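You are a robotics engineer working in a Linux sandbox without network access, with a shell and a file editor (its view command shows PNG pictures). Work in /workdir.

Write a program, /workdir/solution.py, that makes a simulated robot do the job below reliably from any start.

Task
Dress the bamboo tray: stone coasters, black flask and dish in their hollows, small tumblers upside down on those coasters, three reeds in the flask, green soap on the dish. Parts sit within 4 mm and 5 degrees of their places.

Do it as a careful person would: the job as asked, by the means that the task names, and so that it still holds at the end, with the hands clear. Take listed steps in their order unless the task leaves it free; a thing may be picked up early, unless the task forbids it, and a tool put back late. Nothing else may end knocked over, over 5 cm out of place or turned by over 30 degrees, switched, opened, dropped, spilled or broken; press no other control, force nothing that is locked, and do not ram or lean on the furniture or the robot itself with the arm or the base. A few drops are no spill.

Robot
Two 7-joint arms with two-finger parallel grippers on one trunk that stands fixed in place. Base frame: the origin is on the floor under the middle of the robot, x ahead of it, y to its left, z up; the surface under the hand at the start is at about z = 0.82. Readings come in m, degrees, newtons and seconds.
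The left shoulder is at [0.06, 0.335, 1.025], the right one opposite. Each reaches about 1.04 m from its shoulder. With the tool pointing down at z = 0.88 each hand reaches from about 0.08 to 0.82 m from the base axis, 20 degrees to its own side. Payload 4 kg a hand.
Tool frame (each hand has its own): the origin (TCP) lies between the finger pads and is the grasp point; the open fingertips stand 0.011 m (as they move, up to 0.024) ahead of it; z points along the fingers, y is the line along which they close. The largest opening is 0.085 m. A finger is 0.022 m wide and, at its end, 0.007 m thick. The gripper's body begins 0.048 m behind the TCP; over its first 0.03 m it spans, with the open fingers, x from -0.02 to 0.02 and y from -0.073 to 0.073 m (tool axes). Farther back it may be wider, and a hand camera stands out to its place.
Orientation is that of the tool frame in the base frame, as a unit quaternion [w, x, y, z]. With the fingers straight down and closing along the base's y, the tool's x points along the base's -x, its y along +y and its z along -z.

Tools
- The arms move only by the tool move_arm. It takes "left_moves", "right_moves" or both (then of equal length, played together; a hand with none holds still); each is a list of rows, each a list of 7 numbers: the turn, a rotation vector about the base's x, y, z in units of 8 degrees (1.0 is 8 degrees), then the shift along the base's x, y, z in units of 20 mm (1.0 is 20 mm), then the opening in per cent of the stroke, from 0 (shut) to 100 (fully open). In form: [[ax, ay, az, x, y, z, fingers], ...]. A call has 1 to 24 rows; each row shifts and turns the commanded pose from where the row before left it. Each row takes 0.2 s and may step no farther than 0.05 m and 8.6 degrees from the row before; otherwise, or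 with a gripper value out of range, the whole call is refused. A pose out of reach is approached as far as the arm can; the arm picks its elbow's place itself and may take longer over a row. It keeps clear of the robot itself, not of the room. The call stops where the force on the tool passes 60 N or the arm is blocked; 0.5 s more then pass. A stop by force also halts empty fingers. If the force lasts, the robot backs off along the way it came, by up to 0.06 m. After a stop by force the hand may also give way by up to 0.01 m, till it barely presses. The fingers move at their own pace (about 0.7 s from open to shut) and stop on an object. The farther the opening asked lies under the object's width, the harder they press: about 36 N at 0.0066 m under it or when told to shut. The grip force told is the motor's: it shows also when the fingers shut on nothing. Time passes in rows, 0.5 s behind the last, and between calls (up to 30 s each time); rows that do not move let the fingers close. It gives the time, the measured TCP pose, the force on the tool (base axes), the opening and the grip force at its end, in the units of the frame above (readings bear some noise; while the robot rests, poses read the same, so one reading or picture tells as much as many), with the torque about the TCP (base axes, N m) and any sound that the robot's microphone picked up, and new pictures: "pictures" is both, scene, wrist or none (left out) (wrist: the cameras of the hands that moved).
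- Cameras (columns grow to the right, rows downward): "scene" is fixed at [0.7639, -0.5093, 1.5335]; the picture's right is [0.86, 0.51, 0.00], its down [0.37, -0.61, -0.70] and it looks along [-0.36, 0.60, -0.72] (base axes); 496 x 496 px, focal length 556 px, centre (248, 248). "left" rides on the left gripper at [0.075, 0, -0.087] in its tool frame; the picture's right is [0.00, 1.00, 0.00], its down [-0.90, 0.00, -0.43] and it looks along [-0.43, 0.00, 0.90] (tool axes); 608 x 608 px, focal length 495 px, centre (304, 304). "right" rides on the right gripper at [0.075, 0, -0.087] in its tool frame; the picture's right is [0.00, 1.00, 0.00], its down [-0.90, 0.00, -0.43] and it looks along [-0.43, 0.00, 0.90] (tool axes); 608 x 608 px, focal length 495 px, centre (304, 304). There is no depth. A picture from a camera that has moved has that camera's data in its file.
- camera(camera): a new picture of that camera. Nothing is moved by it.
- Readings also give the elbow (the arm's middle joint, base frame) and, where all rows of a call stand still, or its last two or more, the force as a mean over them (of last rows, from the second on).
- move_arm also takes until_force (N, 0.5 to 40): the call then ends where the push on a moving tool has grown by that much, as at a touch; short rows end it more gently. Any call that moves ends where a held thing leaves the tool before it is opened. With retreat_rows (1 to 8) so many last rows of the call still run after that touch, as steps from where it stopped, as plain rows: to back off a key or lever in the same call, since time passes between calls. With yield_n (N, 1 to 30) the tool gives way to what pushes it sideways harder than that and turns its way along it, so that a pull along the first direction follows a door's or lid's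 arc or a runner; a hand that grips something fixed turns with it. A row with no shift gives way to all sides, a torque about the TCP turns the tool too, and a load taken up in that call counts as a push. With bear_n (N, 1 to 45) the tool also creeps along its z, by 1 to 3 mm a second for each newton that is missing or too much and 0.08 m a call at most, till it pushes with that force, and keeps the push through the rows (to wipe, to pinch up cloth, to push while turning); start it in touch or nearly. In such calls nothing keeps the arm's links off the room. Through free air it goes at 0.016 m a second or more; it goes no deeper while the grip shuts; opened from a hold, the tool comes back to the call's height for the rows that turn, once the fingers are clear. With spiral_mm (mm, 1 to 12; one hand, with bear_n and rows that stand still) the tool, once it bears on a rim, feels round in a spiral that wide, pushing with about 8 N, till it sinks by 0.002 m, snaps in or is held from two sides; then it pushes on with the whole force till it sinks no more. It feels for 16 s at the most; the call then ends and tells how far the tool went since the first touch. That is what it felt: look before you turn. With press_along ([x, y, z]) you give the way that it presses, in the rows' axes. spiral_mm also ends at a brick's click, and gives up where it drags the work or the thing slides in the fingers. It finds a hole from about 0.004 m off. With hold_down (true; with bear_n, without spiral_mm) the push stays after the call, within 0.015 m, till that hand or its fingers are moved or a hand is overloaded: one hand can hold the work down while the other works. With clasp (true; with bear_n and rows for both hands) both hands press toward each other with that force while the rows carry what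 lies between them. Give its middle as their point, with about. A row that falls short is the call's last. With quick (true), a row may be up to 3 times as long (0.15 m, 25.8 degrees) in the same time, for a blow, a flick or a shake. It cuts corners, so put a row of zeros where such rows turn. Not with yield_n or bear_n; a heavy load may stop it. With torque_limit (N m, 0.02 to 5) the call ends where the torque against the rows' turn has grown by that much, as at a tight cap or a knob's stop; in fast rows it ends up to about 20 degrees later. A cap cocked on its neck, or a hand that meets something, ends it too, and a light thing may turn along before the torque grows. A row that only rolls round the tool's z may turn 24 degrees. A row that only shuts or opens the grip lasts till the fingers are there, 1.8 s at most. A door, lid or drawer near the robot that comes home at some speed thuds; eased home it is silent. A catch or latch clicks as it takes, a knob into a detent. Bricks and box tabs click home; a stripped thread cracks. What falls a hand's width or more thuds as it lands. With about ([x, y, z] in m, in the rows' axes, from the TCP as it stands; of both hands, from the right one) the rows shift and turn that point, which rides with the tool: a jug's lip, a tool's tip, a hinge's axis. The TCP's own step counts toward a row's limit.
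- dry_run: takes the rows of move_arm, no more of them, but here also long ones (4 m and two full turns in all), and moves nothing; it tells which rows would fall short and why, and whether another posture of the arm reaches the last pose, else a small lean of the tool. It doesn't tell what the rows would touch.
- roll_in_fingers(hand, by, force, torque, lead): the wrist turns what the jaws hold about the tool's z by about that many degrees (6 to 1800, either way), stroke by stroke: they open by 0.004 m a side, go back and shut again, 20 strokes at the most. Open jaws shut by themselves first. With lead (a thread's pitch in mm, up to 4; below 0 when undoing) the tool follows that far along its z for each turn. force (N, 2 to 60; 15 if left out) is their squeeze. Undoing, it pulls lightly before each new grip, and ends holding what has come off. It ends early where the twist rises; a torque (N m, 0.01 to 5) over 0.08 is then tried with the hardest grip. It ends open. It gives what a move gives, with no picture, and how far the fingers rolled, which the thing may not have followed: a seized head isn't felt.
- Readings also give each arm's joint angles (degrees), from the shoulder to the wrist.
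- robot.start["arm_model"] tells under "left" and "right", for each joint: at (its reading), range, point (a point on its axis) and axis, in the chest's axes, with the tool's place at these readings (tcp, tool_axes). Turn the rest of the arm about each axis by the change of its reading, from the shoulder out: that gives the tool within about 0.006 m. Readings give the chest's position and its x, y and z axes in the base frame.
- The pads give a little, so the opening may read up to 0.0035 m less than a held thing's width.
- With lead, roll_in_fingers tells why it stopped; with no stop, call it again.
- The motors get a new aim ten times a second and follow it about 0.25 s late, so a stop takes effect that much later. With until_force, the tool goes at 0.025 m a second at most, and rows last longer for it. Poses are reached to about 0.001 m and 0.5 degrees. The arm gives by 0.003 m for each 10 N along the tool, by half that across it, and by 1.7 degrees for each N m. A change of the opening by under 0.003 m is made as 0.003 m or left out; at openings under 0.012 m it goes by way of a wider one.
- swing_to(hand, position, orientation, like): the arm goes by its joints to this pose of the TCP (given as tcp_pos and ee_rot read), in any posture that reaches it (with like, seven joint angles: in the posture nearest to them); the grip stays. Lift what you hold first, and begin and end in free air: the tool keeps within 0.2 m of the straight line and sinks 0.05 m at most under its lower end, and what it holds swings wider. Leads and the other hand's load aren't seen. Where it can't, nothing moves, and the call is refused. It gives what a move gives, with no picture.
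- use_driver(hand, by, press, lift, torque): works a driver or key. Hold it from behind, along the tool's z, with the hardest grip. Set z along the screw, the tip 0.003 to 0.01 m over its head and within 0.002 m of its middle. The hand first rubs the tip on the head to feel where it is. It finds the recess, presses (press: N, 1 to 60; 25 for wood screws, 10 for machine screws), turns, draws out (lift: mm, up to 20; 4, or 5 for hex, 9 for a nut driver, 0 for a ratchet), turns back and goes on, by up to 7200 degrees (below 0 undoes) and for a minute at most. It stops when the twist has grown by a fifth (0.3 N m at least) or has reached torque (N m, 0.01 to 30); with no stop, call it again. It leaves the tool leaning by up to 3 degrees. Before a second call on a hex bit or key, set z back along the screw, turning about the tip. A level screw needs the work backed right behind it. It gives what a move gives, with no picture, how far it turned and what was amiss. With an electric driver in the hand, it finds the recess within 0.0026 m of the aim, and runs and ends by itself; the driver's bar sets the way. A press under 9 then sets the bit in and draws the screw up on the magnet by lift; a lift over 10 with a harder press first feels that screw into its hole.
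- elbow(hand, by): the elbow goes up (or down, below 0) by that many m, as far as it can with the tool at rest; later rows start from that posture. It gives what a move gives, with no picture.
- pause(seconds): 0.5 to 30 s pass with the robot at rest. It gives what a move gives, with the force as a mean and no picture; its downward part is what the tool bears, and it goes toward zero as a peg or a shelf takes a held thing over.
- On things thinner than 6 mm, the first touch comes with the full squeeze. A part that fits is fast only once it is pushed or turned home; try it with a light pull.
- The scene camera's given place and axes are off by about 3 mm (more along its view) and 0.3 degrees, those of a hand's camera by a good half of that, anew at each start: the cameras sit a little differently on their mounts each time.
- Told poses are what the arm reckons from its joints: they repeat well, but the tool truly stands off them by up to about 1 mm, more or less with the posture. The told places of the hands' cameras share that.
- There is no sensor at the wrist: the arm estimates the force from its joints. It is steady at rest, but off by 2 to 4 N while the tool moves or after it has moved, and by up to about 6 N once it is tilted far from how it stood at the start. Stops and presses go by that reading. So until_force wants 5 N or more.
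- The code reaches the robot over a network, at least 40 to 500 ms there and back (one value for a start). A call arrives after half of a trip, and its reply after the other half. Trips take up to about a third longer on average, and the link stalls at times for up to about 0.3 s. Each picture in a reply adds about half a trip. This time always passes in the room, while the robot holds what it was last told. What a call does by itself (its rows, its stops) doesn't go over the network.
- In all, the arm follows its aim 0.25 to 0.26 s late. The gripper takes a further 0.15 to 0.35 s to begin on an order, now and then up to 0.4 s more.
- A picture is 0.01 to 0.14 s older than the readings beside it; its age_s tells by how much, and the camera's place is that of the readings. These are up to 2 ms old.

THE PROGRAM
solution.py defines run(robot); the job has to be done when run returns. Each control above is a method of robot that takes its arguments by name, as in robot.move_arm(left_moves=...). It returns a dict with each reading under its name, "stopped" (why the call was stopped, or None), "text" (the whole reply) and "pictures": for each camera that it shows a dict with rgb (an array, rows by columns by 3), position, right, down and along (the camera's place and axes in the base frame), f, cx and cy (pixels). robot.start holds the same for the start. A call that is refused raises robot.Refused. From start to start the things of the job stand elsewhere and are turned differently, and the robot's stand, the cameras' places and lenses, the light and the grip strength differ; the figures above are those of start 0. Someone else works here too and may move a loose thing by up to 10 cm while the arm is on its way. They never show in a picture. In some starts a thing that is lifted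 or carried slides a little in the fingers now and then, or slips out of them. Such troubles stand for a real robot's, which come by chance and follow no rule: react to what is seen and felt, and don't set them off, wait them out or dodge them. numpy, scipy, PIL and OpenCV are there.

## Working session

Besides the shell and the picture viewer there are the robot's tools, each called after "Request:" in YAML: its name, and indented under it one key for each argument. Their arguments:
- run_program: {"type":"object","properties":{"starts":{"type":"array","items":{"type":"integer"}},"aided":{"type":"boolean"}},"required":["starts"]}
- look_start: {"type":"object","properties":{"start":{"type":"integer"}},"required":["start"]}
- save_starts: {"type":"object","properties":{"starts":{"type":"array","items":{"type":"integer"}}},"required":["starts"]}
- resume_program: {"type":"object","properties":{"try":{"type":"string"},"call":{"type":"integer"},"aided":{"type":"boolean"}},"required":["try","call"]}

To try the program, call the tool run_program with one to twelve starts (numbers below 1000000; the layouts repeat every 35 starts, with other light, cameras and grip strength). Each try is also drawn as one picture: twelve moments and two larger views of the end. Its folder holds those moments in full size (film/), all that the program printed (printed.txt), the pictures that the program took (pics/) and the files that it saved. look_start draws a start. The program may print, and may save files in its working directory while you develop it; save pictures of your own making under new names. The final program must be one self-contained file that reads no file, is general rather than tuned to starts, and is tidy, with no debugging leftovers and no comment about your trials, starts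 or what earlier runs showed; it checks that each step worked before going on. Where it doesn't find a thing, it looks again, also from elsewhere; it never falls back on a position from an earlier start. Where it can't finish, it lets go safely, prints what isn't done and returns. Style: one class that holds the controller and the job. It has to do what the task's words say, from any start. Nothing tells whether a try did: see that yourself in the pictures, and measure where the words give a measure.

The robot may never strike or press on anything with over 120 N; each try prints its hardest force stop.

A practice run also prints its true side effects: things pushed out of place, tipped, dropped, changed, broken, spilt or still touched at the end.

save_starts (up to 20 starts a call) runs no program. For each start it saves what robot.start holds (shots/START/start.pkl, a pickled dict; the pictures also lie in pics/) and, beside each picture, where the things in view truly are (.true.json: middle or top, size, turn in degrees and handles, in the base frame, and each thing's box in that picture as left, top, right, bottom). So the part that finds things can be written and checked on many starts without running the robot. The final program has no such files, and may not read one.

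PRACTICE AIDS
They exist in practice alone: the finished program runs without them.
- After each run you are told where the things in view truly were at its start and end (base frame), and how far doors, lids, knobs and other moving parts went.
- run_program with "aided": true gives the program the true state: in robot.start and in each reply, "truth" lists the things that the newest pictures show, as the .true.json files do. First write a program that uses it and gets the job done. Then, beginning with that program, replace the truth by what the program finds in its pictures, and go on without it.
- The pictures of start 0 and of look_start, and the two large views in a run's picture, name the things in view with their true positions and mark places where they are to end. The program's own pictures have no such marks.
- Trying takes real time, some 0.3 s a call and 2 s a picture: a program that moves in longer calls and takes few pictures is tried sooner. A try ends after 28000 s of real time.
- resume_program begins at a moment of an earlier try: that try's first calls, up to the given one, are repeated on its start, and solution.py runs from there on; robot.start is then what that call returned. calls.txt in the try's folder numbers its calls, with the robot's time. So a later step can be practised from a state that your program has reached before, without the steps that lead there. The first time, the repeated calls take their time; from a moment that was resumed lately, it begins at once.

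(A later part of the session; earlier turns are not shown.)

```bash
cd /workdir/dev && cat p2_vision.py
```

```text
class TrayDresser:
    """Controls both arms and does the job."""

    def __init__(self, robot):
        self.robot = robot
        self.readings = robot.start
        self.tools = {hand: self.told_tool(hand) for hand in SIDES}
        self.openings = dict.fromkeys(SIDES, STROKE)
        self.mounts = dict.fromkeys(SIDES, MOUNT)
        self.counter_colours = {}
        self.things = []
        self.unseen_zones = []
        self.spots = []
        self.grips = {}
        self.scatter = np.vstack([np.zeros(6), np.random.default_rng(0).uniform(-2, 2, (299, 6))])

    # ------------------------------------------------------------ pictures

    def view(self, hand):
        """The picture that came with the newest readings."""
        picture = self.readings["pictures"][hand]
        image = picture["rgb"].astype(np.float32)
        slope = ndimage.gaussian_filter(image, (1, 1, 0), order=(0, 1, 0))
        tool, opening = self.told_tool(hand), self.readings[hand + "_gripper_width"]
        blockers = finger_solids(tool, opening)
        if hand in self.grips:
            blockers.append(self.body(self.grips[hand].thing))
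        return Record(hand=hand, image=image, grain=np.median(length(slope)) + 0.05, tool=tool, opening=opening,
                      pose=tool @ self.mounts[hand], focal=picture["f"], blockers=blockers,
                      centre=np.array([picture["cx"], picture["cy"]]) - 0.5)

    @staticmethod
    def project(view, points):
        """Pixels and depths of points."""
        local = (points - view.pose[:3, 3]) @ view.pose[:3, :3]
        depth = np.maximum(local[..., 2], 0.01)
        return view.centre + view.focal * local[..., :2] / depth[..., None], depth

    def visible(self, view, points, blockers):
        pixels, _ = self.project(view, points)
        seen = (np.abs(pixels - view.centre) < view.centre - 4).all(1)
        for body in blockers:
            if seen.any():
                seen[seen] = ~hides(body, view.pose[:3, 3], points[seen])
        return seen

    @staticmethod
    def outline(edges, pose, eye, is_clear):
        """Starts and ends of those edges that stand out to an eye."""
        sight = carried(inverse(pose), eye) - edges[:, :3]
        first, second = (sight * edges[:, 6:9]).sum(1) > 0, (sight * edges[:, 9:12]).sum(1) > 0
        edges = edges[(first != second) | ((edges[:, 12] > 0) & (first | second | is_clear))]
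        return carried(pose, edges[:, :3]), carried(pose, edges[:, 3:6])

    def edge_cues(self, view, edges, pose, anchor, blockers=(), is_clear=False):
        """For points along the edges: pixels moved per twist of the anchor, and the contrast across the edge."""
        starts, ends = self.outline(edges, pose, view.pose[:3, 3], is_clear)
        (first, near), (last, far) = self.project(view, starts), self.project(view, ends)
        spans = np.minimum(length(last - first), 2000) + 1e-6
        marks = np.arange(1.0, spans.sum(), np.clip(spans.sum() / 300, 2, 5))
        index = np.searchsorted(np.cumsum(spans), marks)
        part = 1 - (np.cumsum(spans)[index] - marks) / spans[index]
        part = part * near[index] / (part * near[index] + (1 - part) * far[index])
        points = starts[index] + part[:, None] * (ends - starts)[index]
        seen = self.visible(view, points, blockers)
        points, along = points[seen], unit(last - first)[index[seen]]
        offsets = np.arange(-REACH - 3.5, REACH + 3.6, 0.5)
        if not len(points):
            return np.zeros((0, 6)), np.zeros((0, len(offsets) - 12))
        pixels, depth = self.project(view, points)
        across = along[:, ::-1] * (1, -1)
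        pull = np.c_[view.focal * across, -((pixels - view.centre) * across).sum(1)] / depth[:, None]
        pull = pull @ view.pose[:3, :3].T @ anchor[:3, :3]
        lines = pixels[:, None] + offsets[:, None] * across[:, None]
        colours = sum(cv2.remap(view.image, (lines + step * along[:, None]).astype(np.float32), None,
                                cv2.INTER_LINEAR, borderMode=cv2.BORDER_REPLICATE) for step in (-1, 0, 1)) / 3
        contrast = 2 * length(ndimage.gaussian_filter1d(colours, 2, axis=1, order=1)) / view.grain
        return np.c_[pull, np.cross(carried(inverse(anchor), points), pull)], contrast[:, 6:-6]

    @staticmethod
    def crests(contrast):
        """How surely each step across an edge is a crest of the contrast, and that crest's offset in pixels."""
        before, peak, after = contrast[:, :-2], contrast[:, 1:-1], contrast[:, 2:]
        sureness = (peak >= before) * (peak > after) * peak ** 4 / (peak ** 4 + 4.0 ** 4)
        finer = np.clip((after - before) / (2 * peak - before - after + 1e-9), -1, 1) / 4
        return sureness, np.arange(-REACH, REACH + 0.1, 0.5) + finer

    def align(self, cues, spread):
        """The twist that lays edges on the pictures, and the share of them that is then borne out.

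        cues(twist) gives the edge cues; spread holds the doubt in each part of the twist.
        Many trial twists climb to the nearest crests, and the best one is kept.
        """
        spread, twist = np.array(spread) + 1e-7, np.zeros(6)
        for count, scale, windows in ((300, 1, (4, 2.5, 1.5, 1)), (40, 0.3, (2, 1.4, 1)), (1, 0, (1, 0.8))):
            pulls, contrast = cues(twist)
            if len(pulls) < 12:
                return twist, 0.0
            sureness, offsets = self.crests(contrast)
            squares = (pulls[:, :, None] * pulls[:, None]).reshape(-1, 36)
            trials = self.scatter[:count] * spread * scale
            for window in windows:
                mass, moment = (ndimage.gaussian_filter1d(part, 2 * window, mode="constant") * 5 * window
                                for part in (sureness, sureness * offsets))
                for _ in range(3):
                    steps = np.round(2 * (trials @ pulls.T + REACH)).astype(int).clip(0, 4 * REACH)
                    steps = np.arange(len(pulls)), steps
                    weights, aims = np.minimum(mass[steps], 1), moment[steps] / (mass[steps] + 1e-9)
                    normal = (weights @ squares).reshape(-1, 6, 6) + np.diag(4 / spread ** 2)
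                    drive = (weights * aims) @ pulls - 4 * twist / spread ** 2
                    trials = np.linalg.solve(normal, drive[..., None])[..., 0]
            best = np.argmax(weights.mean(1) - 0.004 * length((twist + trials) / spread) ** 2)
            twist = twist + trials[best]
        return twist, weights.mean()

    def calibrate(self, hand, views):
        """Finds where a hand's camera truly sits from how it sees the finger pads."""
        def cues(twist):
            found = [self.edge_cues(view, pad_edges(view.opening), view.tool @ frame(twist[:3]), view.tool)
                     for view in views]
            return map(np.vstack, zip(*found))

        twist, _ = self.align(cues, (0.002, 0.002, 0.004, 0, 0, 0))
        self.mounts[hand] = frame(-twist[:3]) @ self.mounts[hand]
        for view in views:
            view.pose = view.tool @ self.mounts[hand]
        pixels = np.vstack([view.image[:350:8, ::8].reshape(-1, 3) for view in views])
        self.counter_colours[hand] = np.median(pixels[pixels[:, 1] > np.median(pixels[:, 1])], 0)

    def fit(self, thing, views, spread, anchor=None, guess=None):
        """A thing's pose in the views and how well they bear it out. The spread is in mm and degrees."""
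        guess = thing.pose if guess is None else guess
        anchor = frame(guess[:3, 3]) if anchor is None else anchor
        is_clear = thing.shape.is_clear
        others = [self.body(other) for other in self.known() if other is not thing]

        def moved(twist):
            return anchor @ twisted(np.eye(4), twist) @ inverse(anchor) @ guess

        def cues(twist):
            pose = moved(twist)
            itself = [] if is_clear else [self.body(thing, pose, -0.0008)]
            found = [self.edge_cues(view, thing.shape.edges, pose, anchor, others + itself + (
                view.blockers[:6] if self.holder(thing) else view.blockers), is_clear) for view in views]
            return map(np.vstack, zip(*found))

        twist, support = self.align(cues, np.r_[np.multiply(spread[:3], 0.001), np.radians(spread[3:])])
        return moved(twist), support

    def fit_leaning(self, thing, views, spread, anchor, leans):
        """The best of the fits that begin from leans about an anchor's x and y; a slim thing needs them."""
        fits = [self.fit(thing, views, spread, anchor, anchor @ turn("xy", lean) @ inverse(anchor) @ thing.pose)
                for lean in leans]
        return max(fits, key=lambda fit: fit[1] - 0.01 * angle(fit[0][:3, 2], thing.pose[:3, 2]))

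    def has_tint(self, thing, pose, views):
        """Whether the views show the thing's own colour at a pose. Glass shows that of the counter behind it."""
        inside, colours = carried(pose, (self.scatter[:60, :3] * 0.3 + UP) * thing.shape.half), []
        others = [self.body(other) for other in self.known()
                  if other is not thing and (other.base is thing or thing.shape.is_clear)]
        for view in views:
            points = on_level(view.pose[:3, 3], inside, COUNTER) if thing.shape.is_clear else inside
            pixels = self.project(view, points[self.visible(view, points, view.blockers + others)])[0]
            pixels = pixels.round().astype(int)
            colours += list((view.image[pixels[:, 1], pixels[:, 0]] + 4) / (self.counter_colours[view.hand] + 4))
        if len(colours) < 8:
            return thing.shape.is_clear
        red, green, blue = np.median(np.log(colours), 0)
        return all(low < value < high for value, (low, high) in zip((red - green, blue - green), thing.shape.tint))

    def edge_map(self, views, corner, size, masks, faintest):
        """Edges on a level plane in cells of 1.5 mm, each a complex number with twice its normal's angle."""
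        grid = corner + 0.0015 * np.stack([*np.meshgrid(*map(np.arange, size)), np.zeros(size[::-1])], -1)
        total, count = np.zeros(size[::-1], complex), np.zeros(size[::-1])
        for view in views:
            pixels = self.project(view, grid)[0].astype(np.float32)
            free = np.ones(view.image.shape[:2], np.uint8)
            for body in view.blockers + masks:
                corners = circle(1, 1) if body.is_round else ring(1, 1, 0, 1)
                corners = carried(body.pose, body.half * np.vstack([corners, -corners]))
                cv2.fillConvexPoly(free, cv2.convexHull(self.project(view, corners)[0].astype(np.int32)), 0)
            free = cv2.erode(cv2.remap(free, pixels, None, cv2.INTER_NEAREST), np.ones((3, 3), np.uint8))
            flat = cv2.remap(cv2.GaussianBlur(view.image, (0, 0), 0.7), pixels, None, cv2.INTER_LINEAR)
            slope = (cv2.Sobel(flat, -1, 1, 0) + 1j * cv2.Sobel(flat, -1, 0, 1)) / 8
            edges = (slope ** 2).sum(2)
            total += free * edges / (np.abs(edges) + (faintest * view.grain) ** 2)
            count += free
        return total / (count + 0.5)

    def sightings(self, thing, rest, views, low, high, masks):
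        """The likeliest poses, between two corners of the counter, of a thing that is turned from a rest pose."""
        starts, ends = self.outline(thing.shape.edges, rest, 100 * UP, False)
        heights = (starts[:, 2] + ends[:, 2]) / 2
        upper = heights > min(self.body(thing, rest).pose[2, 3], heights.max()) - 0.003
        starts, ends = starts[upper], ends[upper]
        pieces = np.ceil(length(ends - starts) / 0.0005).astype(int)
        points = np.vstack([np.linspace(*line, endpoint=False) for line in zip(starts, ends, pieces)])
        normals = np.repeat(-np.exp(2j * np.arctan2(*(ends - starts).T[1::-1])), pieces)
        radius = length(points[:, :2]).max()
        corner = np.r_[np.subtract(low, radius), np.median(points[:, 2])]
        size = tuple(((np.subtract(high, low) + 2 * radius) / 0.0015).astype(int))
        edges = self.edge_map(views, corner, size, masks, 2.5 if thing.shape.is_clear else 5)
        shrink = 1 + int(radius / 0.07)
        cell, middle = 0.0015 * shrink, int(radius / 0.0015 / shrink) + 2
        parts = [cv2.resize(part, None, fx=1 / shrink, fy=1 / shrink, interpolation=cv2.INTER_AREA)
                 for part in (edges.real, edges.imag)]
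        repeat = thing.shape.repeat if abs(rest[2, 2]) > 0.9 else 360
        yaws, scores = np.arange(0, np.radians(repeat), 2 * cell / radius), []
        for yaw in yaws:
            cells = (points[:, 0] + 1j * points[:, 1]) * np.exp(1j * yaw) / cell + middle * (1 + 1j)
            kernel = np.zeros((2 * middle + 1,) * 2, complex)
            np.add.at(kernel, (cells.imag.round().astype(int), cells.real.round().astype(int)), normals)
            kernel *= np.exp(2j * yaw) / len(points)
            scores.append(sum(cv2.filter2D(part.astype(np.float32), -1, weights, borderType=cv2.BORDER_CONSTANT)
                              for part, weights in zip(parts, (kernel.real, kernel.imag))))
        best = np.max(scores, 0)
        rows, columns = np.nonzero(best == ndimage.maximum_filter(best, 9))
        order = np.argsort(-best[rows, columns])[:16]
        return [frame((*corner[:2] + cell * np.array([column, row]) + (cell - 0.0015) / 2, 0))
                @ turn("z", np.degrees(yaws[np.argmax([score[row, column] for score in scores])])) @ rest
                for row, column in zip(rows[order], columns[order])]

    # ------------------------------------------------------------ the world

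    @staticmethod
    def body(thing, pose=None, margin=0.0):
        pose = thing.pose if pose is None else pose
        return solid(pose @ frame(thing.shape.half[2] * UP), thing.shape.half + margin, thing.shape.is_round)

    def holder(self, thing):
        return next((hand for hand, grip in self.grips.items() if grip.thing is thing), None)

    def told_tool(self, hand):
        """A tool's pose in the newest readings. The camera's axes, where given, tell its turn more finely."""
        picture = (self.readings.get("pictures") or {}).get(hand)
        if picture:
            camera = Rotation.from_matrix(np.c_[picture["right"], picture["down"], picture["along"]])
            rotation = camera.as_matrix() @ MOUNT[:3, :3].T
        else:
            rotation = Rotation.from_quat(np.roll(self.readings[hand + "_ee_rot"], -1)).as_matrix()
        return frame(self.readings[hand + "_tcp_pos"], rotation)
```

```bash
cd /workdir/dev && cat p3_motion.py
```

```text
    def known(self):
        return [thing for thing in self.things if thing.is_known]

    def relocate(self, thing, pose):
        """Notes a thing's new pose; what it bears goes with it."""
        change = pose @ inverse(thing.pose)
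        thing.pose = pose
        for other in self.things:
            if other.base is thing:
                self.relocate(other, change @ other.pose)

    def bases(self, thing):
        """The thing and all that it stands on."""
        return [] if thing is None else [thing] + self.bases(thing.base)

    # ------------------------------------------------------------ moving

    def note(self, reply):
        self.readings = reply
        self.tools = {hand: self.told_tool(hand) for hand in SIDES}
        for hand, grip in self.grips.items():
            self.relocate(grip.thing, self.tools[hand] @ grip.pose)

    def play(self, hand, rows, **options):
        """Sends rows of turn and shift with the hand's opening; tells whether all of them ran."""
        fingers = float(np.clip(100 * self.openings[hand] / STROKE, 0, 100))
        for first in range(0, len(rows), 24):
            moves = [[*map(float, row), fingers] for row in rows[first:first + 24]]
            self.note(self.robot.move_arm(**{hand + "_moves": moves}, **options))
            if self.readings["stopped"]:
                return False
        return True

    def move(self, hand, *poses, pace=0.03, **options):
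        """Moves a tool straight through poses at a pace per row; tells whether it got there."""
        rows = []
        for start, end in zip((self.tools[hand], *poses), poses):
            twist = twist_between(start, end)
            count = 1 + int(max(length(twist[:3]) / pace, np.degrees(length(twist[3:])) / 7))
            rows += [np.r_[np.degrees(twist[3:]) / 8, twist[:3] / 0.02] / count] * count
        if not self.play(hand, rows + [np.zeros(6)], **options):
            return False
        miss = twist_between(self.tools[hand], poses[-1])
        return length(miss[:3]) < 0.004 and np.degrees(length(miss[3:])) < 2

    def shift(self, hand, step, **options):
        return self.move(hand, frame(step) @ self.tools[hand], **options)

    def feel(self, hand, pose, pace=0.0015):
        """Moves a tool slowly and stops at a touch; tells whether the way was free."""
        return self.move(hand, pose, pace=pace, until_force=6)

    def set_fingers(self, hand, opening):
        self.openings[hand] = opening
        self.play(hand, [np.zeros(6)] * 5)

    def is_gripping(self, hand, width):
        """Whether the shut fingers stand on something about as wide as this."""
        return max(width - 0.008, 0.002) < self.readings[hand + "_gripper_width"] < width + 0.004

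    def look(self, hand):
        self.play(hand, [np.zeros(6)], pictures="wrist")
        return self.view(hand)

    def travel(self, hand, goal):
        """Takes a tool to a pose by a clear way; tells whether it got there."""
        route = self.route(hand, goal)
        return route is not None and self.move(hand, *route)

    def swing(self, hand, goal):
        """Takes an empty hand to a pose high up by its joints, into the posture that the plans reckon with."""
        joints = np.multiply(self.posture(hand, goal)[:7], (-1, 1, 1, 1, SIDES[hand], 1, SIDES[hand]))
        quaternion = np.roll(Rotation.from_matrix(goal[:3, :3]).as_quat(), 1)
        with suppress(self.robot.Refused):
            self.note(self.robot.swing_to(hand=hand, position=goal[:3, 3].tolist(), orientation=quaternion.tolist(),
                                          like=joints.tolist()))

    def park(self, hand):
        """Takes a hand out of the other's way."""
        goal = pointing((0.42, 0.64 * SIDES[hand], 1.18), 20 * SIDES[hand], 20)
        return length(self.tools[hand][:3, 3] - goal[:3, 3]) < 0.02 or self.travel(hand, goal)

    # ------------------------------------------------------------ planning

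    @staticmethod
    def posture(hand, tools):
        """The joint angles for tool poses with the elbow straight up, then the wrist's span and its level part."""
        forward = tools[..., :3, 2]
        wrist = tools[..., :3, 3] - WRIST * forward - (0.06, 0.335 * SIDES[hand], 1.025)
        span, hinge = length(wrist)[..., None], unit(np.cross(UP, wrist))
        foot = (UPPER_ARM ** 2 - FOREARM ** 2 + span ** 2) / (2 * span)
        elbow = foot * unit(wrist) + np.sqrt(np.maximum(UPPER_ARM ** 2 - foot ** 2, 0)) * np.cross(unit(wrist), hinge)
        forearm = unit(wrist - elbow)
        bend = unit(np.cross(forearm, forward))
        heading = np.degrees(np.arctan2(wrist[..., 1], wrist[..., 0]))
        return np.stack([heading, angle(UP, elbow, hinge), 0 * heading, angle(elbow, forearm),
                         angle(hinge, bend, forearm), angle(forearm, forward),
                         angle(bend, -tools[..., :3, 1], forward), span[..., 0], length(wrist[..., :2])], -1)

    def strain(self, hand, tools):
        """How awkward tool poses are for an arm; at least BLOCKED where they are out of reach."""
        values, (least, low, high, most) = self.posture(hand, tools), POSTURE_BOUNDS.T
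        excess = np.maximum(np.maximum((low - values) / (low - least), (values - high) / (most - high)), 0)
        return np.where(excess < 1, excess ** 2, BLOCKED * excess).sum(-1)

    def crowding(self, tools, spheres, margin, extra=(), skipped=None, beneath=()):
        """How close a tool's spheres come to things at some poses; at least BLOCKED where they touch one."""
        points, radii = carried(tools, spheres[:, :3]), spheres[:, 3]

        def gaps(body):
            return (distance(body, points) - radii).min(-1)

        bodies = [(solid(frame(), (9, 9, COUNTER)), 0), *((body, 6) for body in extra)]
        bodies += [(self.body(thing, margin=0.0015 * (thing.kind == "reed")), 6 * (thing not in beneath))
                   for thing in self.known() if thing is not skipped and not self.holder(thing)]
        cost = sum(np.clip(1 - gaps(zone) / 0.01, 0, 3) for zone in self.unseen_zones)
        for body, weight in bodies:
            gap = gaps(body)
            cost = cost + np.where(gap < 0.0008, BLOCKED * (1.1 - 100 * gap), weight * np.exp(-np.abs(gap) / margin))
        return cost

    def spheres(self, hand):
        """Middles and radii of spheres that fill a hand and what it holds."""
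        spheres = hand_spheres(max(self.readings[hand + "_gripper_width"], self.openings[hand]))
        if hand not in self.grips:
            return spheres
        grip = self.grips[hand]
        half, radius = grip.thing.shape.half, min(*grip.thing.shape.half, 0.012)
        filling = product(*(np.linspace(radius - size, size - radius, int(size / radius + 0.9)) for size in half))
        filling = carried(grip.pose, np.add(list(filling), half[2] * UP))
        return np.vstack([spheres, np.c_[filling, np.full(len(filling), radius)]])

    def route(self, hand, goal):
        """The corners of a short way to a pose, or None. It is in reach and clear, or no worse than its start."""
        start, other, spheres = self.tools[hand], self.other(hand), self.spheres(hand)
        other_hand = hand_solids(self.tools[other], self.readings[other + "_gripper_width"])
        most_strain = max(BLOCKED, 1.01 * self.strain(hand, start))
        most_crowding = max(BLOCKED, 1.01 * self.crowding(start, spheres, 0.01, other_hand))
        aside = unit(np.cross(UP, goal[:3, 3] - start[:3, 3]))
        home, options = pointing((0.52, 0.3 * SIDES[hand], 1.16), 0, 20), []
        steps = [rise * UP for rise in np.arange(0, 0.22, 0.04)] + [0.05 * (UP - 2 * start[:3, 2])]
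        for step, fall in product(steps, np.arange(0, 0.22, 0.04)):
            first, last = frame(step) @ start, raised(goal, fall)
            halfway = twisted(first, twist_between(first, last) / 2)
            for middle in [home] + [frame(detour * aside) @ halfway for detour in (0, 0.1, -0.1, 0.2, -0.2)]:
                corners = np.array([start, first, middle, last, goal])
                options.append((length(np.diff(corners[:, :3, 3], axis=0)).sum(), corners))
        best, least = None, np.inf
        for way, corners in sorted(options, key=lambda option: option[0]):
            if way > least:
                break
            tools = np.array([twisted(first, twist_between(first, last) * part / count)
                              for first, last, count in zip(corners, corners[1:], (4, 16, 16))
                              for part in range(1, count + 1)])
            strain = self.strain(hand, tools).max()
            if strain < most_strain and way + 0.05 * strain < least:
                crowding = self.crowding(tools, spheres, 0.01, other_hand)
                cost = way + 0.05 * strain + 0.3 * crowding[3:].max()
                if crowding.max() < most_crowding and cost < least:
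                    best, least = corners, cost
        if best is None:
            return None
        return [end for start, end in zip(best, best[1:]) if not np.allclose(start, end)] or [goal]

    @staticmethod
    def other(hand):
        return "right" if hand == "left" else "left"

    @staticmethod
    def stance(thing, pose):
        """A frame in the middle of a thing whose z is most nearly up, and the half sizes along its axes."""
        axes, half = pose[:3, :3], thing.shape.half
        upward = int(np.argmax(np.abs(axes[2])))
        order = np.roll([0, 1, 2], 2 - upward)
        up, along = axes[:, upward] * np.sign(axes[2, upward]), axes[:, order[0]]
        if thing.shape.is_round and upward != 2:
            along, order = axes[:, 2], [2, 0, 1]
            up = unit(UP - along * along[2])
        return frame(carried(pose, half[2] * UP), np.c_[along, np.cross(up, along), up]), half[order]

    def grasps(self, thing, pose):
        """Ways to take a thing from above, each with the thing's pose and the pads' middle in the tool's frame."""
        stance, half = self.stance(thing, pose)
        is_standing = abs(pose[2, 2]) > 0.7
        depth = thing.shape.grip if is_standing else min(2 * half[2] - 0.0015, half[2] + 0.011, 0.036)
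        ways = product(range(0, 360, 15), [0]) if thing.shape.is_round and is_standing else product(
            range(0, 360, 90), (0, 0.25, -0.25, 0.5, -0.5, 0.75, -0.75))
        grasps = []
        for (heading, shift), lean in product(ways, LEANS):
            along, width = 2 * half[:2][::1 if heading % 180 == 0 else -1]
            if width < 0.078:
                tool = pointing((0, 0, 0), 0, lean)
                pad = carried(tool, PAD + (0, 0, fingertip(width)))
                touch = pad[pad[:, 2] < pad[:, 2].min() + depth].mean(0)
                offset = frame((shift * along / 2 - touch[0], 0, half[2] - depth - pad[:, 2].min()))
                held = inverse(stance @ turn("z", heading) @ offset @ tool) @ pose
                ends = carried(inverse(MOUNT) @ held, [0 * UP, 2 * thing.shape.half[2] * UP])
                hidden_foot = 8 * np.exp(-(angle(*ends) / 2.7) ** 2) * (thing.kind == "reed")
                grasps.append(Record(thing=thing, width=width, pose=held, pivot=touch @ tool[:3, :3],
                                     cost=3 * shift ** 2 + hidden_foot))
        return grasps

    def cruise(self, thing, pose):
        """How far above a pose a thing, or the hand that comes for it, is clear of all that is low."""
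        stance, half = self.stance(thing, pose)
        return max(CRUISE - (stance[2, 3] - half[2]), 0.02)

    def difficulty(self, hand, grasps, poses, gap, rise, beneath):
        """For each grasp and each pose of its thing, how awkward and how tight it is with the fingers ajar."""
        tools = np.array(poses) @ inverse(np.array([grasp.pose for grasp in grasps]))[:, None]
        lean = np.degrees(np.arctan2(tools[..., 2, 0], -tools[..., 2, 2]))
        cost = self.strain(hand, tools) + self.strain(hand, raised(tools, rise)) + ((lean - 20) / 30) ** 2
        cost[(np.abs(tools[..., 2, 1]) > 0.25) | (np.abs(lean - 25) > 55)] = BLOCKED
        widths = np.array([grasp.width for grasp in grasps])
        for width in set(widths):
            chosen = (cost < BLOCKED) & (widths == width)[:, None]
            if chosen.any():
                cost[chosen] += self.crowding(tools[chosen], hand_spheres(min(width + gap, STROKE)), 0.004,
                                              skipped=grasps[0].thing, beneath=beneath)
        return cost

    def take_costs(self, hand, thing, grasps):
        rise = max(CRUISE - self.stance(thing, thing.pose)[0][2, 3], self.cruise(thing, thing.pose))
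        costs = self.difficulty(hand, grasps, [thing.pose], TAKE_GAP, rise, self.bases(thing.base))[:, 0]
        return costs + [grasp.cost for grasp in grasps]

    def put_costs(self, hand, grasps, seat):
        """For each grasp, the cost of the best way to put its thing on a seat, and the thing's spin there."""
        thing = grasps[0].thing
        spins = np.arange(0, 360, max(thing.shape.repeat, 15))
        poses = [self.seat_pose(seat, spin, 0.001) for spin in spins]
        costs = self.difficulty(hand, grasps, poses, PUT_GAP, self.cruise(thing, poses[0]), self.bases(seat.base))
        return costs.min(1), spins[costs.argmin(1)]

    @staticmethod
    def seat_pose(seat, spin=0.0, rise=0.0):
        """A thing's pose on a seat, spun about its axis and drawn out of the seat."""
        pose = seat.pose if seat.base is None else seat.base.pose @ seat.pose
        outward = pose[:3, 2] if pose[2, 2] > 0.7 else UP
        return frame(rise * outward) @ pose @ turn("z", spin)

    def is_wrong_way_up(self, thing):
        return thing.pose[:3, 2] @ self.seat_pose(thing.seat)[:3, 2] < -0.7

    def plan_pass(self, giver, grasp):
        """The cost of the best handover that turns a thing over, the giver's pose for it and the taker's grasp."""
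        taker, thing = self.other(giver), grasp.thing
        regrasps = self.grasps(thing, self.seat_pose(thing.seat))
        offsets = grasp.pose @ inverse(np.array([regrasp.pose for regrasp in regrasps]))
        costs = self.put_costs(taker, regrasps, thing.seat)[0]
        for index, regrasp in enumerate(regrasps):
            points = hand_spheres(regrasp.width + TAKE_GAP)
            gap = min((distance(body, carried(offsets[index], points[:, :3])) - points[:, 3]).min()
                      for body in hand_solids(np.eye(4), grasp.width + PUT_GAP))
            costs[index] += regrasp.cost if gap > 0.002 else BLOCKED
        sideways = turn("x", -90 * SIDES[giver]) @ pointing((0, 0, 0), 0, 20)
        meetings = np.array([frame((x, y, z)) @ turn("z", yaw) @ sideways
                             for x, y, z, yaw in product((0.5, 0.56), (-0.06, 0, 0.06), (1.09, 1.13), (-15, 0, 15))])
        tools = meetings[:, None] @ offsets
        costs = costs + self.strain(giver, meetings)[:, None] + self.strain(taker, tools)
        costs += 4 * (1 - np.abs(tools[..., 2, 1])) + 2 * (tools[..., 0, 0] < 0)
        meeting, index = np.unravel_index(costs.argmin(), costs.shape)
        return costs.min(), meetings[meeting], regrasps[index]

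    def plan_take(self, thing):
        """The cost of the best way to take a thing for its seat, the hand and the grasp.

        A grasp that doesn't lead to the seat is a last resort: the thing is then set down on the way.
        """
        grasps, plans = self.grasps(thing, thing.pose), [(BLOCKED, None, None)]
        for hand in SIDES:
            costs = self.take_costs(hand, thing, grasps)
            usable, costs = [grasp for grasp, cost in zip(grasps, costs) if cost < BLOCKED], costs[costs < BLOCKED]
            if usable:
                onward = (self.plan_pass(hand, usable[costs.argmin()])[0] if self.is_wrong_way_up(thing)
                          else self.put_costs(hand, usable, thing.seat)[0])
                costs = costs + np.minimum(onward, DETOUR)
                plans.append((costs.min(), hand, usable[costs.argmin()]))
        return min(plans, key=lambda plan: plan[0])

    def rest_poses(self, thing, level=0.0):
        """The ways in which a thing can stay on a level above the counter, each over the origin."""
        poses = []
        for rest in thing.shape.rests[thing.kind == "reed":]:
            stance, half = self.stance(thing, rest)
            poses.append(frame((COUNTER + level + half[2]) * UP - stance[:3, 3]) @ rest)
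        return poses

    def spare_seat(self, hand):
        """The free place from which the thing in a hand is best taken anew, or None."""
        grip = self.grips[hand]
        thing, held = grip.thing, grip.thing.pose
        others = [self.body(other) for other in self.known() if other is not thing]
        seats = [Record(base=None, pose=frame((*spot, 0)) @ turn("z", yaw) @ rest, depth=0.0)
                 for spot, yaw, rest in product(self.spots, range(0, 360, 30), self.rest_poses(thing))
                 if (yaw < thing.shape.repeat or rest[2, 2] ** 2 < 0.5)
                 and all(distance(body, np.r_[spot, COUNTER]) > length(thing.shape.half) for body in others)]
        seats += [thing.home] if thing.home else []
        best, least = None, BLOCKED
        for cost, seat in sorted(((self.put_costs(hand, [grip], seat)[0][0], seat) for seat in seats),
                                 key=lambda option: option[0])[:40]:
            if cost < least:
                thing.pose = self.seat_pose(seat)
                cost += min(self.plan_take(thing)[0], 2 * DETOUR)
            if cost < least:
                best, least = seat, cost
        thing.pose = held
        return best
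```

```bash
cd /workdir/dev && cat p4_job.py
```

```text
    # ------------------------------------------------------------ finding things

    def add(self, kind, home=None):
        """Notes a thing of the job; one with a home is taken to stand there.

        is_known: its pose is roughly known. is_sure: nothing speaks against that pose.
        is_level: its height and lean follow from what it rests on. is_handled: it may have fallen.
        """
        thing = Record(number=len(self.things), kind=kind, shape=SHAPES[kind], pose=np.eye(4), base=None, home=home,
                       seat=None, is_known=False, is_sure=False, is_level=True, is_handled=False)
        self.things.append(thing)
        if home:
            self.note_seated(thing, home)
        return thing

    def note_seated(self, thing, seat, spin=0.0):
        self.relocate(thing, self.seat_pose(seat, spin))
        thing.base, thing.is_known, thing.is_sure, thing.is_level = seat.base, True, True, True

    @staticmethod
    def seat_on(base, pose, depth=0.0, needs=None):
        """A seat at a pose on a base's top, sunk into it by a depth. It may need another thing in its place first."""
        return Record(base=base, pose=frame(2 * base.shape.half[2] * UP) @ pose @ frame(-depth * UP), depth=depth,
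                      needs=needs)

    def scan(self, heading=0):
        """Pictures of the whole counter, taken with both hands."""
        views = []
        for hand, side in SIDES.items():
            for x, y in ((0.44, 0.39), (0.44, 0.13), (0.6, 0.13), (0.6, 0.39)):
                if self.travel(hand, pointing((x, side * y, 1.16), side * heading, 28)):
                    views.append(self.look(hand))
            self.park(hand)
        return views

    def survey(self):
        """Finds the things on the counter; tells whether the tray is among them."""
        views = [self.view(hand) for hand in SIDES]
        for hand, side in SIDES.items():
            self.swing(hand, pointing((0.44, side * 0.39, 1.16), 0, 28))
        views += self.scan()
        for hand in SIDES:
            self.calibrate(hand, [view for view in views if view.hand == hand])
        for kind in ("tray", "stand", "coaster", "coaster", "flask", "dish", "soap", "tumbler", "tumbler"):
            self.search(self.add(kind), views, *WORKSPACE)
        tray, stand, *loose = self.things
        if not self.locate(tray):
            return False
        x, y = tray.pose[:2, 3]
        self.unseen_zones = [solid(frame((x + 0.5 + behind, y, COUNTER)), (0.5, 2, height))
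                             for behind, height in ((0.06, 0.08), (0.125, 0.2), (0.2, 1))]
        self.locate(stand)
        for x in STAND_HOLES:
            self.add("reed", self.seat_on(stand, frame((x, 0, 0)), STAND_DEPTH))
        self.spots = [thing.pose[:2, 3] for thing in loose if self.locate(thing)]
        return True

    def search(self, thing, views, low, high):
        """Looks for a thing in the views, between two corners of the counter; tells whether it was found.

        One that has been handled may also lie on its side, on the tray or against something.
        """
        others = [other for other in self.known() if thing not in self.bases(other)]
        thing.is_known, thing.base, found = False, None, []
        for level in (0, 0.014) if thing.is_handled else (0,):
            masks = [self.body(other) for other in others if self.body(other).half[2] * 2 > level + 0.002]
            for rest in self.rest_poses(thing, level)[:None if thing.is_handled else 1]:
                for guess in self.sightings(thing, rest, views, low, high, masks):
                    found += self.try_out(thing, guess, views, others, level > 0)
        if found:
            _, pose, thing.is_level = max(found, key=lambda sighting: sighting[0])
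            is_reversed = thing.shape.repeat == 180 and pose[:3, 0] @ thing.pose[:3, 0] < 0
            self.relocate(thing, pose @ turn("z", 180 * is_reversed))
        thing.is_known = thing.is_sure = bool(found)
        return thing.is_known

    def try_out(self, thing, guess, views, others, needs_support):
        """The fits near a guess that can be the thing, each with its merit, its pose and whether it is level."""
        def gap(pose):
            inside = carried(pose, (self.scatter[:, :3] * 0.35 + UP) * thing.shape.half)
            return min((distance(self.body(other), inside).min() for other in others), default=1)

        is_near, fits = thing.is_handled and gap(guess) < 0.016, []
        if gap(guess) < (-0.012 if is_near else -0.002) or (needs_support and not is_near):
            return fits
        for lean in (0, 6) if is_near else (0,):
            pose, support = self.fit(thing, views, (2, 2, lean / 2, lean, lean, 2),
                                     frame(self.body(thing, guess).pose[:3, 3]), guess)
            if support > thing.shape.proof - 0.05 and gap(pose) > -0.002 and self.has_tint(thing, pose, views):
                is_usual = pose[2, 2] > 0.9 and not thing.shape.is_clear
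                fits.append((support + 0.06 * is_usual - lean / 100, pose, not lean))
        return fits

    def track(self, thing, views):
        """Measures a thing afresh, and first what it stands on; tells whether all are about where they were."""
        if thing.base is not None and not self.track(thing.base, views):
            return False
        if thing.kind == "reed" and thing.base is not None:
            mouth = thing.base.pose[2, 3] + 2 * thing.base.shape.half[2] - thing.pose[2, 3]
            pose, support = self.fit_leaning(thing, views, (0.4, 0.4, 0.7, 0.5, 0.5, 0),
                                             frame(carried(thing.pose, mouth * UP)),
                                             product((0, -1.3, 1.3, -2.6, 2.6), repeat=2))
        else:
            lean = 0 if thing.is_level else 2
            pose, support = self.fit(thing, views, (2.5, 2.5, 0.5 + lean / 2, lean, lean, 2),
                                     frame(self.body(thing).pose[:3, 3]))
        if thing.is_level:
            pose[2, 3] = thing.pose[2, 3]
        thing.is_sure = support > thing.shape.proof
        if thing.is_sure:
            self.relocate(thing, pose)
        return thing.is_sure

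    def confirm(self, thing, views):
        """Tells whether the views show a thing about where it was, by its edges and its colour."""
        thing.is_sure = bool(views) and self.track(thing, views) and self.has_tint(thing, thing.pose, views)
        return thing.is_sure

    def look_down(self, point, height, aside=0.0):
        """A list with the picture of a point that the handier arm takes from above, or an empty one."""
        options = []
        for hand, heading, rise in product(SIDES, (-60, -30, 0, 30, 60), (0, 0.04, 0.08)):
            tool = frame(point) @ turn("z", heading) @ pointing((-0.3 * (height + rise), aside, height + rise), 0, 28)
            cost = self.strain(hand, tool) + self.crowding(tool, hand_spheres(STROKE), 0.01)
            cost += length(self.tools[hand][:3, 3] - point) + abs(heading) / 600 + 5 * rise + 20 * (hand in self.grips)
            options.append((cost, hand, tool))
        cost, hand, tool = min(options, key=lambda option: option[0])
        if hand not in self.grips:
            self.openings[hand] = STROKE
        return [self.look(hand)] if cost < BLOCKED and self.park(self.other(hand)) and self.travel(hand, tool) else []

    def inspect(self, thing):
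        """Takes a close look at a thing; tells whether it is there."""
        middle = self.body(thing).pose[:3, 3]
        return self.confirm(thing, self.look_down(middle, max(CRUISE + 0.06 - middle[2], 0.14)))

    def find(self, thing):
        """Looks for a thing: near its last place, then twice all over the counter."""
        last = np.r_[self.body(thing).pose[:2, 3], COUNTER]
        for heading in (None, 0, -25):
            thing.is_known = False
            if heading is None:
                views = self.look_down(last, 0.28, 0.05) + self.look_down(last, 0.28, -0.05)
                corners = last[:2] - 0.2, last[:2] + 0.2
            else:
                views, corners = self.scan(heading), WORKSPACE
            for seat in filter(None, (thing.home, thing.is_handled and thing.seat)):
                self.note_seated(thing, seat)
                if self.confirm(thing, views) and self.inspect(thing):
                    return True
            if views and self.search(thing, views, *corners) and self.inspect(thing):
                return True
        thing.is_known = thing.is_sure = False
        return False

    def locate(self, thing):
        """Makes sure where a thing is, and what it stands on; tells whether that is known now."""
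        if thing.base is not None and not self.locate(thing.base):
            return False
        return thing.is_sure or (thing.is_known and self.inspect(thing)) or self.find(thing)

    def check_grip(self, hand, views):
        """Measures how a thing sits in a hand. An earlier picture helps to tell it from what lies behind."""
        grip, view = self.grips[hand], views[-1]
        views = [view, view, Record(**{**vars(view), "image": views[-2].image})] if len(views) > 1 else [view]
        anchor = view.tool @ frame(grip.pivot)
        if grip.thing.kind == "reed":
            pose, support = self.fit_leaning(grip.thing, views, (1, 0.3, 1.5, 0.6, 0.8, 0.6), anchor,
                                             product([0], (0, -2, 2, -4, 4, -6, 6)))
        else:
            pose, support = self.fit(grip.thing, views, (2.5, 0.5, 2.5, 0.6, 3, 0.6), anchor)
        if support > grip.thing.shape.proof - 0.1:
            grip.pose = inverse(view.tool) @ pose
            self.relocate(grip.thing, pose)

    def misfit(self, thing):
        """How far a thing is from its seat; under 1 if it sits well."""
        shape, seat = thing.shape, self.seat_pose(thing.seat)
        offset = (self.body(thing).pose - self.body(thing, seat).pose)[:3, 3]
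        yaw = 0 if shape.is_round else 90 - abs(90 - angle(thing.pose[:3, 0], seat[:3, 0]))
        return max(length(offset) / 0.0026, angle(thing.pose[:3, 2], seat[:3, 2]) / 3.5, yaw / 3.5)

    def is_seated(self, thing):
        return thing.is_sure and not self.holder(thing) and self.misfit(thing) < 1

    # ------------------------------------------------------------ handling things

    def pick(self, hand, grasp):
        """Takes a thing and lifts it; tells whether it is in the hand."""
        thing = grasp.thing
        stance, half = self.stance(thing, thing.pose)
        planned, top = stance[:3, 3], stance[2, 3] + half[2]
        pads = carried(thing.pose @ inverse(grasp.pose), PAD + (0, 0, fingertip(grasp.width)))
        low = top + 0.008 - pads[:, 2].min()
        high = low + max(CRUISE - top, 0.03)
        self.openings[hand] = min(grasp.width + TAKE_GAP, STROKE)
        if not self.park(self.other(hand)):
            return False
        for step, rise in ((self.travel, high), (self.move, low)):
            if not step(hand, raised(thing.pose @ inverse(grasp.pose), rise)):
                return False
            if not self.confirm(thing, [self.look(hand)]) or length(self.body(thing).pose[:3, 3] - planned) > 0.008:
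                self.shift(hand, (high - rise) * UP)
                return False
        tool = thing.pose @ inverse(grasp.pose)
        if self.move(hand, raised(tool, low)):
            self.feel(hand, tool, 0.004)
            if length((self.tools[hand] - tool)[:3, 3]) < 0.004:
                self.close(hand, grasp)
        outward = thing.pose[:3, 2] if thing.kind == "reed" and thing.base is not None else UP
        thing.is_sure = hand in self.grips
        if thing.is_sure:
            thing.base, thing.is_handled = None, True
        self.shift(hand, self.cruise(thing, thing.pose) * outward, pace=0.015)
        return self.still_holds(hand)

    def close(self, hand, grasp):
        """Shuts a hand on a thing, and opens it again if it finds something else or nothing."""
        self.set_fingers(hand, grasp.width - SQUEEZE)
        if self.is_gripping(hand, grasp.width):
            self.grips[hand] = Record(**vars(grasp))
        else:
            self.set_fingers(hand, min(grasp.width + TAKE_GAP, STROKE))

    def release(self, hand):
        self.set_fingers(hand, min(self.grips.pop(hand).width + PUT_GAP, STROKE))

    def still_holds(self, hand):
        """Whether a hand has its thing. One that has slipped out counts as lost."""
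        if hand in self.grips and not self.is_gripping(hand, self.grips[hand].width):
            thing = self.grips.pop(hand).thing
            thing.is_known = thing.is_sure = self.holder(thing) is not None
        return hand in self.grips

    def pass_over(self, giver, meeting, regrasp):
        """Turns the thing in a hand on its side and gives it to the other hand."""
        taker, thing = self.other(giver), regrasp.thing
        if not self.travel(giver, meeting):
            return
        self.check_grip(giver, [self.look(giver)])
        self.openings[taker] = min(regrasp.width + TAKE_GAP + 0.006, STROKE)
        outward = (thing.pose @ inverse(self.seat_pose(thing.seat)))[:3, 2]

        def before(gap):
            return frame(gap * outward) @ thing.pose @ inverse(regrasp.pose)

        for step, gap in ((self.travel, 0.09), (self.move, 0.035)):
            if not (self.still_holds(giver) and step(taker, before(gap))):
                break
            view = self.look(taker)
            view.blockers += hand_solids(self.tools[giver], self.readings[giver + "_gripper_width"])
            pose, support = self.fit(thing, [view], (2, 2, 2, 1.5, 1.5, 1.5), frame(self.body(thing).pose[:3, 3]))
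            if support > thing.shape.proof and self.still_holds(giver):
                self.grips[giver].pose, thing.pose = inverse(self.tools[giver]) @ pose, pose
        else:
            if self.move(taker, before(0.035)) and self.feel(taker, before(0), 0.004):
                self.close(taker, regrasp)
        leaver, way = (giver, -outward) if taker in self.grips else (taker, outward)
        if leaver == giver and self.still_holds(giver):
            self.release(giver)
        self.shift(leaver, 0.08 * way)
        self.park(leaver)

    def put(self, hand, seat):
        """Sets the thing in a hand on a seat, and lets go once it is felt to stand there."""
        grip = self.grips[hand]
        thing, spin, views = grip.thing, self.put_costs(hand, [grip], seat)[1][0], []

        def above(rise):
            return self.seat_pose(seat, spin, rise) @ inverse(grip.pose)

        def way_to(rise):
            return (self.seat_pose(seat, spin, rise) - thing.pose)[:3, 3]

        def measure(is_grip_seen=thing.kind != "reed"):
            views.append(self.look(hand))
            if self.still_holds(hand) and is_grip_seen:
                self.check_grip(hand, views)
            return hand in self.grips and (seat.base is None or self.track(seat.base, views[-1:]))

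        high, low = self.cruise(thing, self.seat_pose(seat)), seat.depth + 0.008
        if not self.park(self.other(hand)):
            return
        if thing.kind == "reed" and seat.base is not None:
            # A reed's foot shows well against the bare tray in front of the flask, but not against the flask.
            backdrop = carried(seat.base.pose, (0, -0.034 * np.sign(seat.base.pose[0, 1]), TRAY_DEPTH))
            behind = on_level((above(high) @ MOUNT)[:3, 3], self.seat_pose(seat, spin, high)[:3, 3], backdrop[2])
            if not (self.travel(hand, frame(backdrop - behind) @ above(high)) and measure(True)):
                return
        if not (self.travel(hand, above(high)) and measure()):
            return
        if self.move(hand, above(low)) and measure() and self.move(hand, above(low)):
            for _ in range(3):
                if length(way_to(low)[:2]) > 0.0005 and self.still_holds(hand):
                    self.shift(hand, way_to(low))
            if self.still_holds(hand):
                self.feel(hand, frame(way_to(-0.007)) @ self.tools[hand])
        if self.still_holds(hand) and -0.0045 < -way_to(0)[2] < 0.005 + seat.depth / 10:
            self.release(hand)
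            self.note_seated(thing, seat, spin)
            self.shift(hand, max(high - seat.depth, 0.07) * UP, pace=0.015)
            self.confirm(thing, [self.look(hand)])
        elif hand in self.grips:
            self.shift(hand, way_to(high), pace=0.015)

    def set_aside(self, hand):
        """Frees a hand: at a free place if it can, else on whatever is beneath."""
        seat = self.spare_seat(hand)
        for _ in range(3):
            if seat is not None and self.still_holds(hand):
                self.put(hand, seat)
        if self.still_holds(hand):
            thing = self.grips[hand].thing
            stance, half = self.stance(thing, thing.pose)
            self.feel(hand, raised(self.tools[hand], COUNTER + half[2] - stance[2, 3]), 0.004)
            self.release(hand)
            thing.is_known = thing.is_sure = False
            self.shift(hand, 0.1 * UP)

    # ------------------------------------------------------------ the job

    def advance(self, thing):
        """Takes the next step that brings a thing nearer to its seat; tells whether there was one."""
        hand = self.holder(thing)
        if hand is None:
            _, hand, grasp = self.plan_take(thing)
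            if hand is None:
                return False
            self.pick(hand, grasp)
        elif self.is_wrong_way_up(thing) and (plan := self.plan_pass(hand, self.grips[hand]))[0] < BLOCKED:
            self.pass_over(hand, *plan[1:])
        elif self.put_costs(hand, [self.grips[hand]], thing.seat)[0][0] < DETOUR:
            self.put(hand, thing.seat)
        else:
            self.set_aside(hand)
        for hand in SIDES:
            self.still_holds(hand)
        return True

    def settle(self, thing):
        """Brings a thing to its seat, whatever becomes of it on the way."""
        for steps_left in range(12, -1, -1):
            if not (self.locate(thing) and self.locate(thing.seat.base)) or self.is_seated(thing):
                break
            if not (steps_left and self.advance(thing)):
                break
        if self.holder(thing):
            self.set_aside(self.holder(thing))

    def assign(self, kind, seat):
        """Gives a seat to the nearest spare thing of a kind."""
        spare = [thing for thing in self.things if thing.kind == kind and thing.seat is None]
        thing = min(spare, key=lambda thing: length((thing.pose - self.seat_pose(seat))[:3, 3]))
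        thing.seat = seat
        return thing

    def parts(self):
        """The parts with their seats, in the order of the task."""
        tray, seat = self.things[0], self.seat_on
        coasters = [self.assign("coaster", seat(tray, frame((x, 0, 0)), TRAY_DEPTH)) for x in COASTER_HOLLOWS]
        flask = self.assign("flask", seat(tray, frame((FLASK_HOLLOW, 0, 0)), TRAY_DEPTH))
        dish = self.assign("dish", seat(tray, frame((DISH_HOLLOW, 0, 0)), TRAY_DEPTH))
        height = 2 * (SHAPES["coaster"].half[2] + SHAPES["tumbler"].half[2]) - TRAY_DEPTH
        tumblers = [self.assign("tumbler", seat(tray, frame((x, 0, height)) @ turn("x", 180), needs=coaster))
                    for x, coaster in zip(COASTER_HOLLOWS, coasters)]
        reeds = [self.assign("reed", seat(flask, frame((x, 0, 0)) @ turn("y", lean), FLASK_DEPTH, flask))
                 for x, lean in FLASK_HOLES]
        soap = self.assign("soap", seat(dish, np.eye(4), DISH_DEPTH, dish))
        return [*coasters, flask, dish, *tumblers, *reeds, soap]

    def review(self, parts):
        """Looks the tray over; what doesn't seem to sit well is left in doubt. Coasters show by their tumblers."""
        tray = self.things[0]
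        views = [view for x in (-0.085, 0.085) for view in self.look_down(carried(tray.pose, (x, 0, 0.05)), 0.22)]
        for thing in parts:
            if views and thing.kind != "coaster" and self.is_seated(thing):
                thing.is_sure = self.confirm(thing, views) and self.misfit(thing) < 1

    def dress(self):
        """Does the job and tells what remains undone."""
        if not self.survey():
            return ["the tray wasn't found"]
        parts = self.parts()
        for _ in range(3):
            for thing in parts:
                if thing.seat.needs is None or self.is_seated(thing.seat.needs):
                    self.settle(thing)
            self.review(parts)
            if all(map(self.is_seated, parts)):
                break
        return [f"a {thing.kind} isn't seen to be in its place" for thing in parts if not self.is_seated(thing)]

    def work(self):
        """Does the job, and ends with the hands empty and clear."""
        try:
            undone = self.dress()
        except self.robot.Refused as refusal:
            undone = [f"the robot refused a move ({refusal})"]
        with suppress(self.robot.Refused):
            for hand in SIDES:
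                if self.still_holds(hand):
                    self.set_aside(hand)
                self.park(hand)
        print("Not done: " + "; ".join(undone) + "." if undone else "The tray is dressed.")


def run(robot):
    TrayDresser(robot).work()
```

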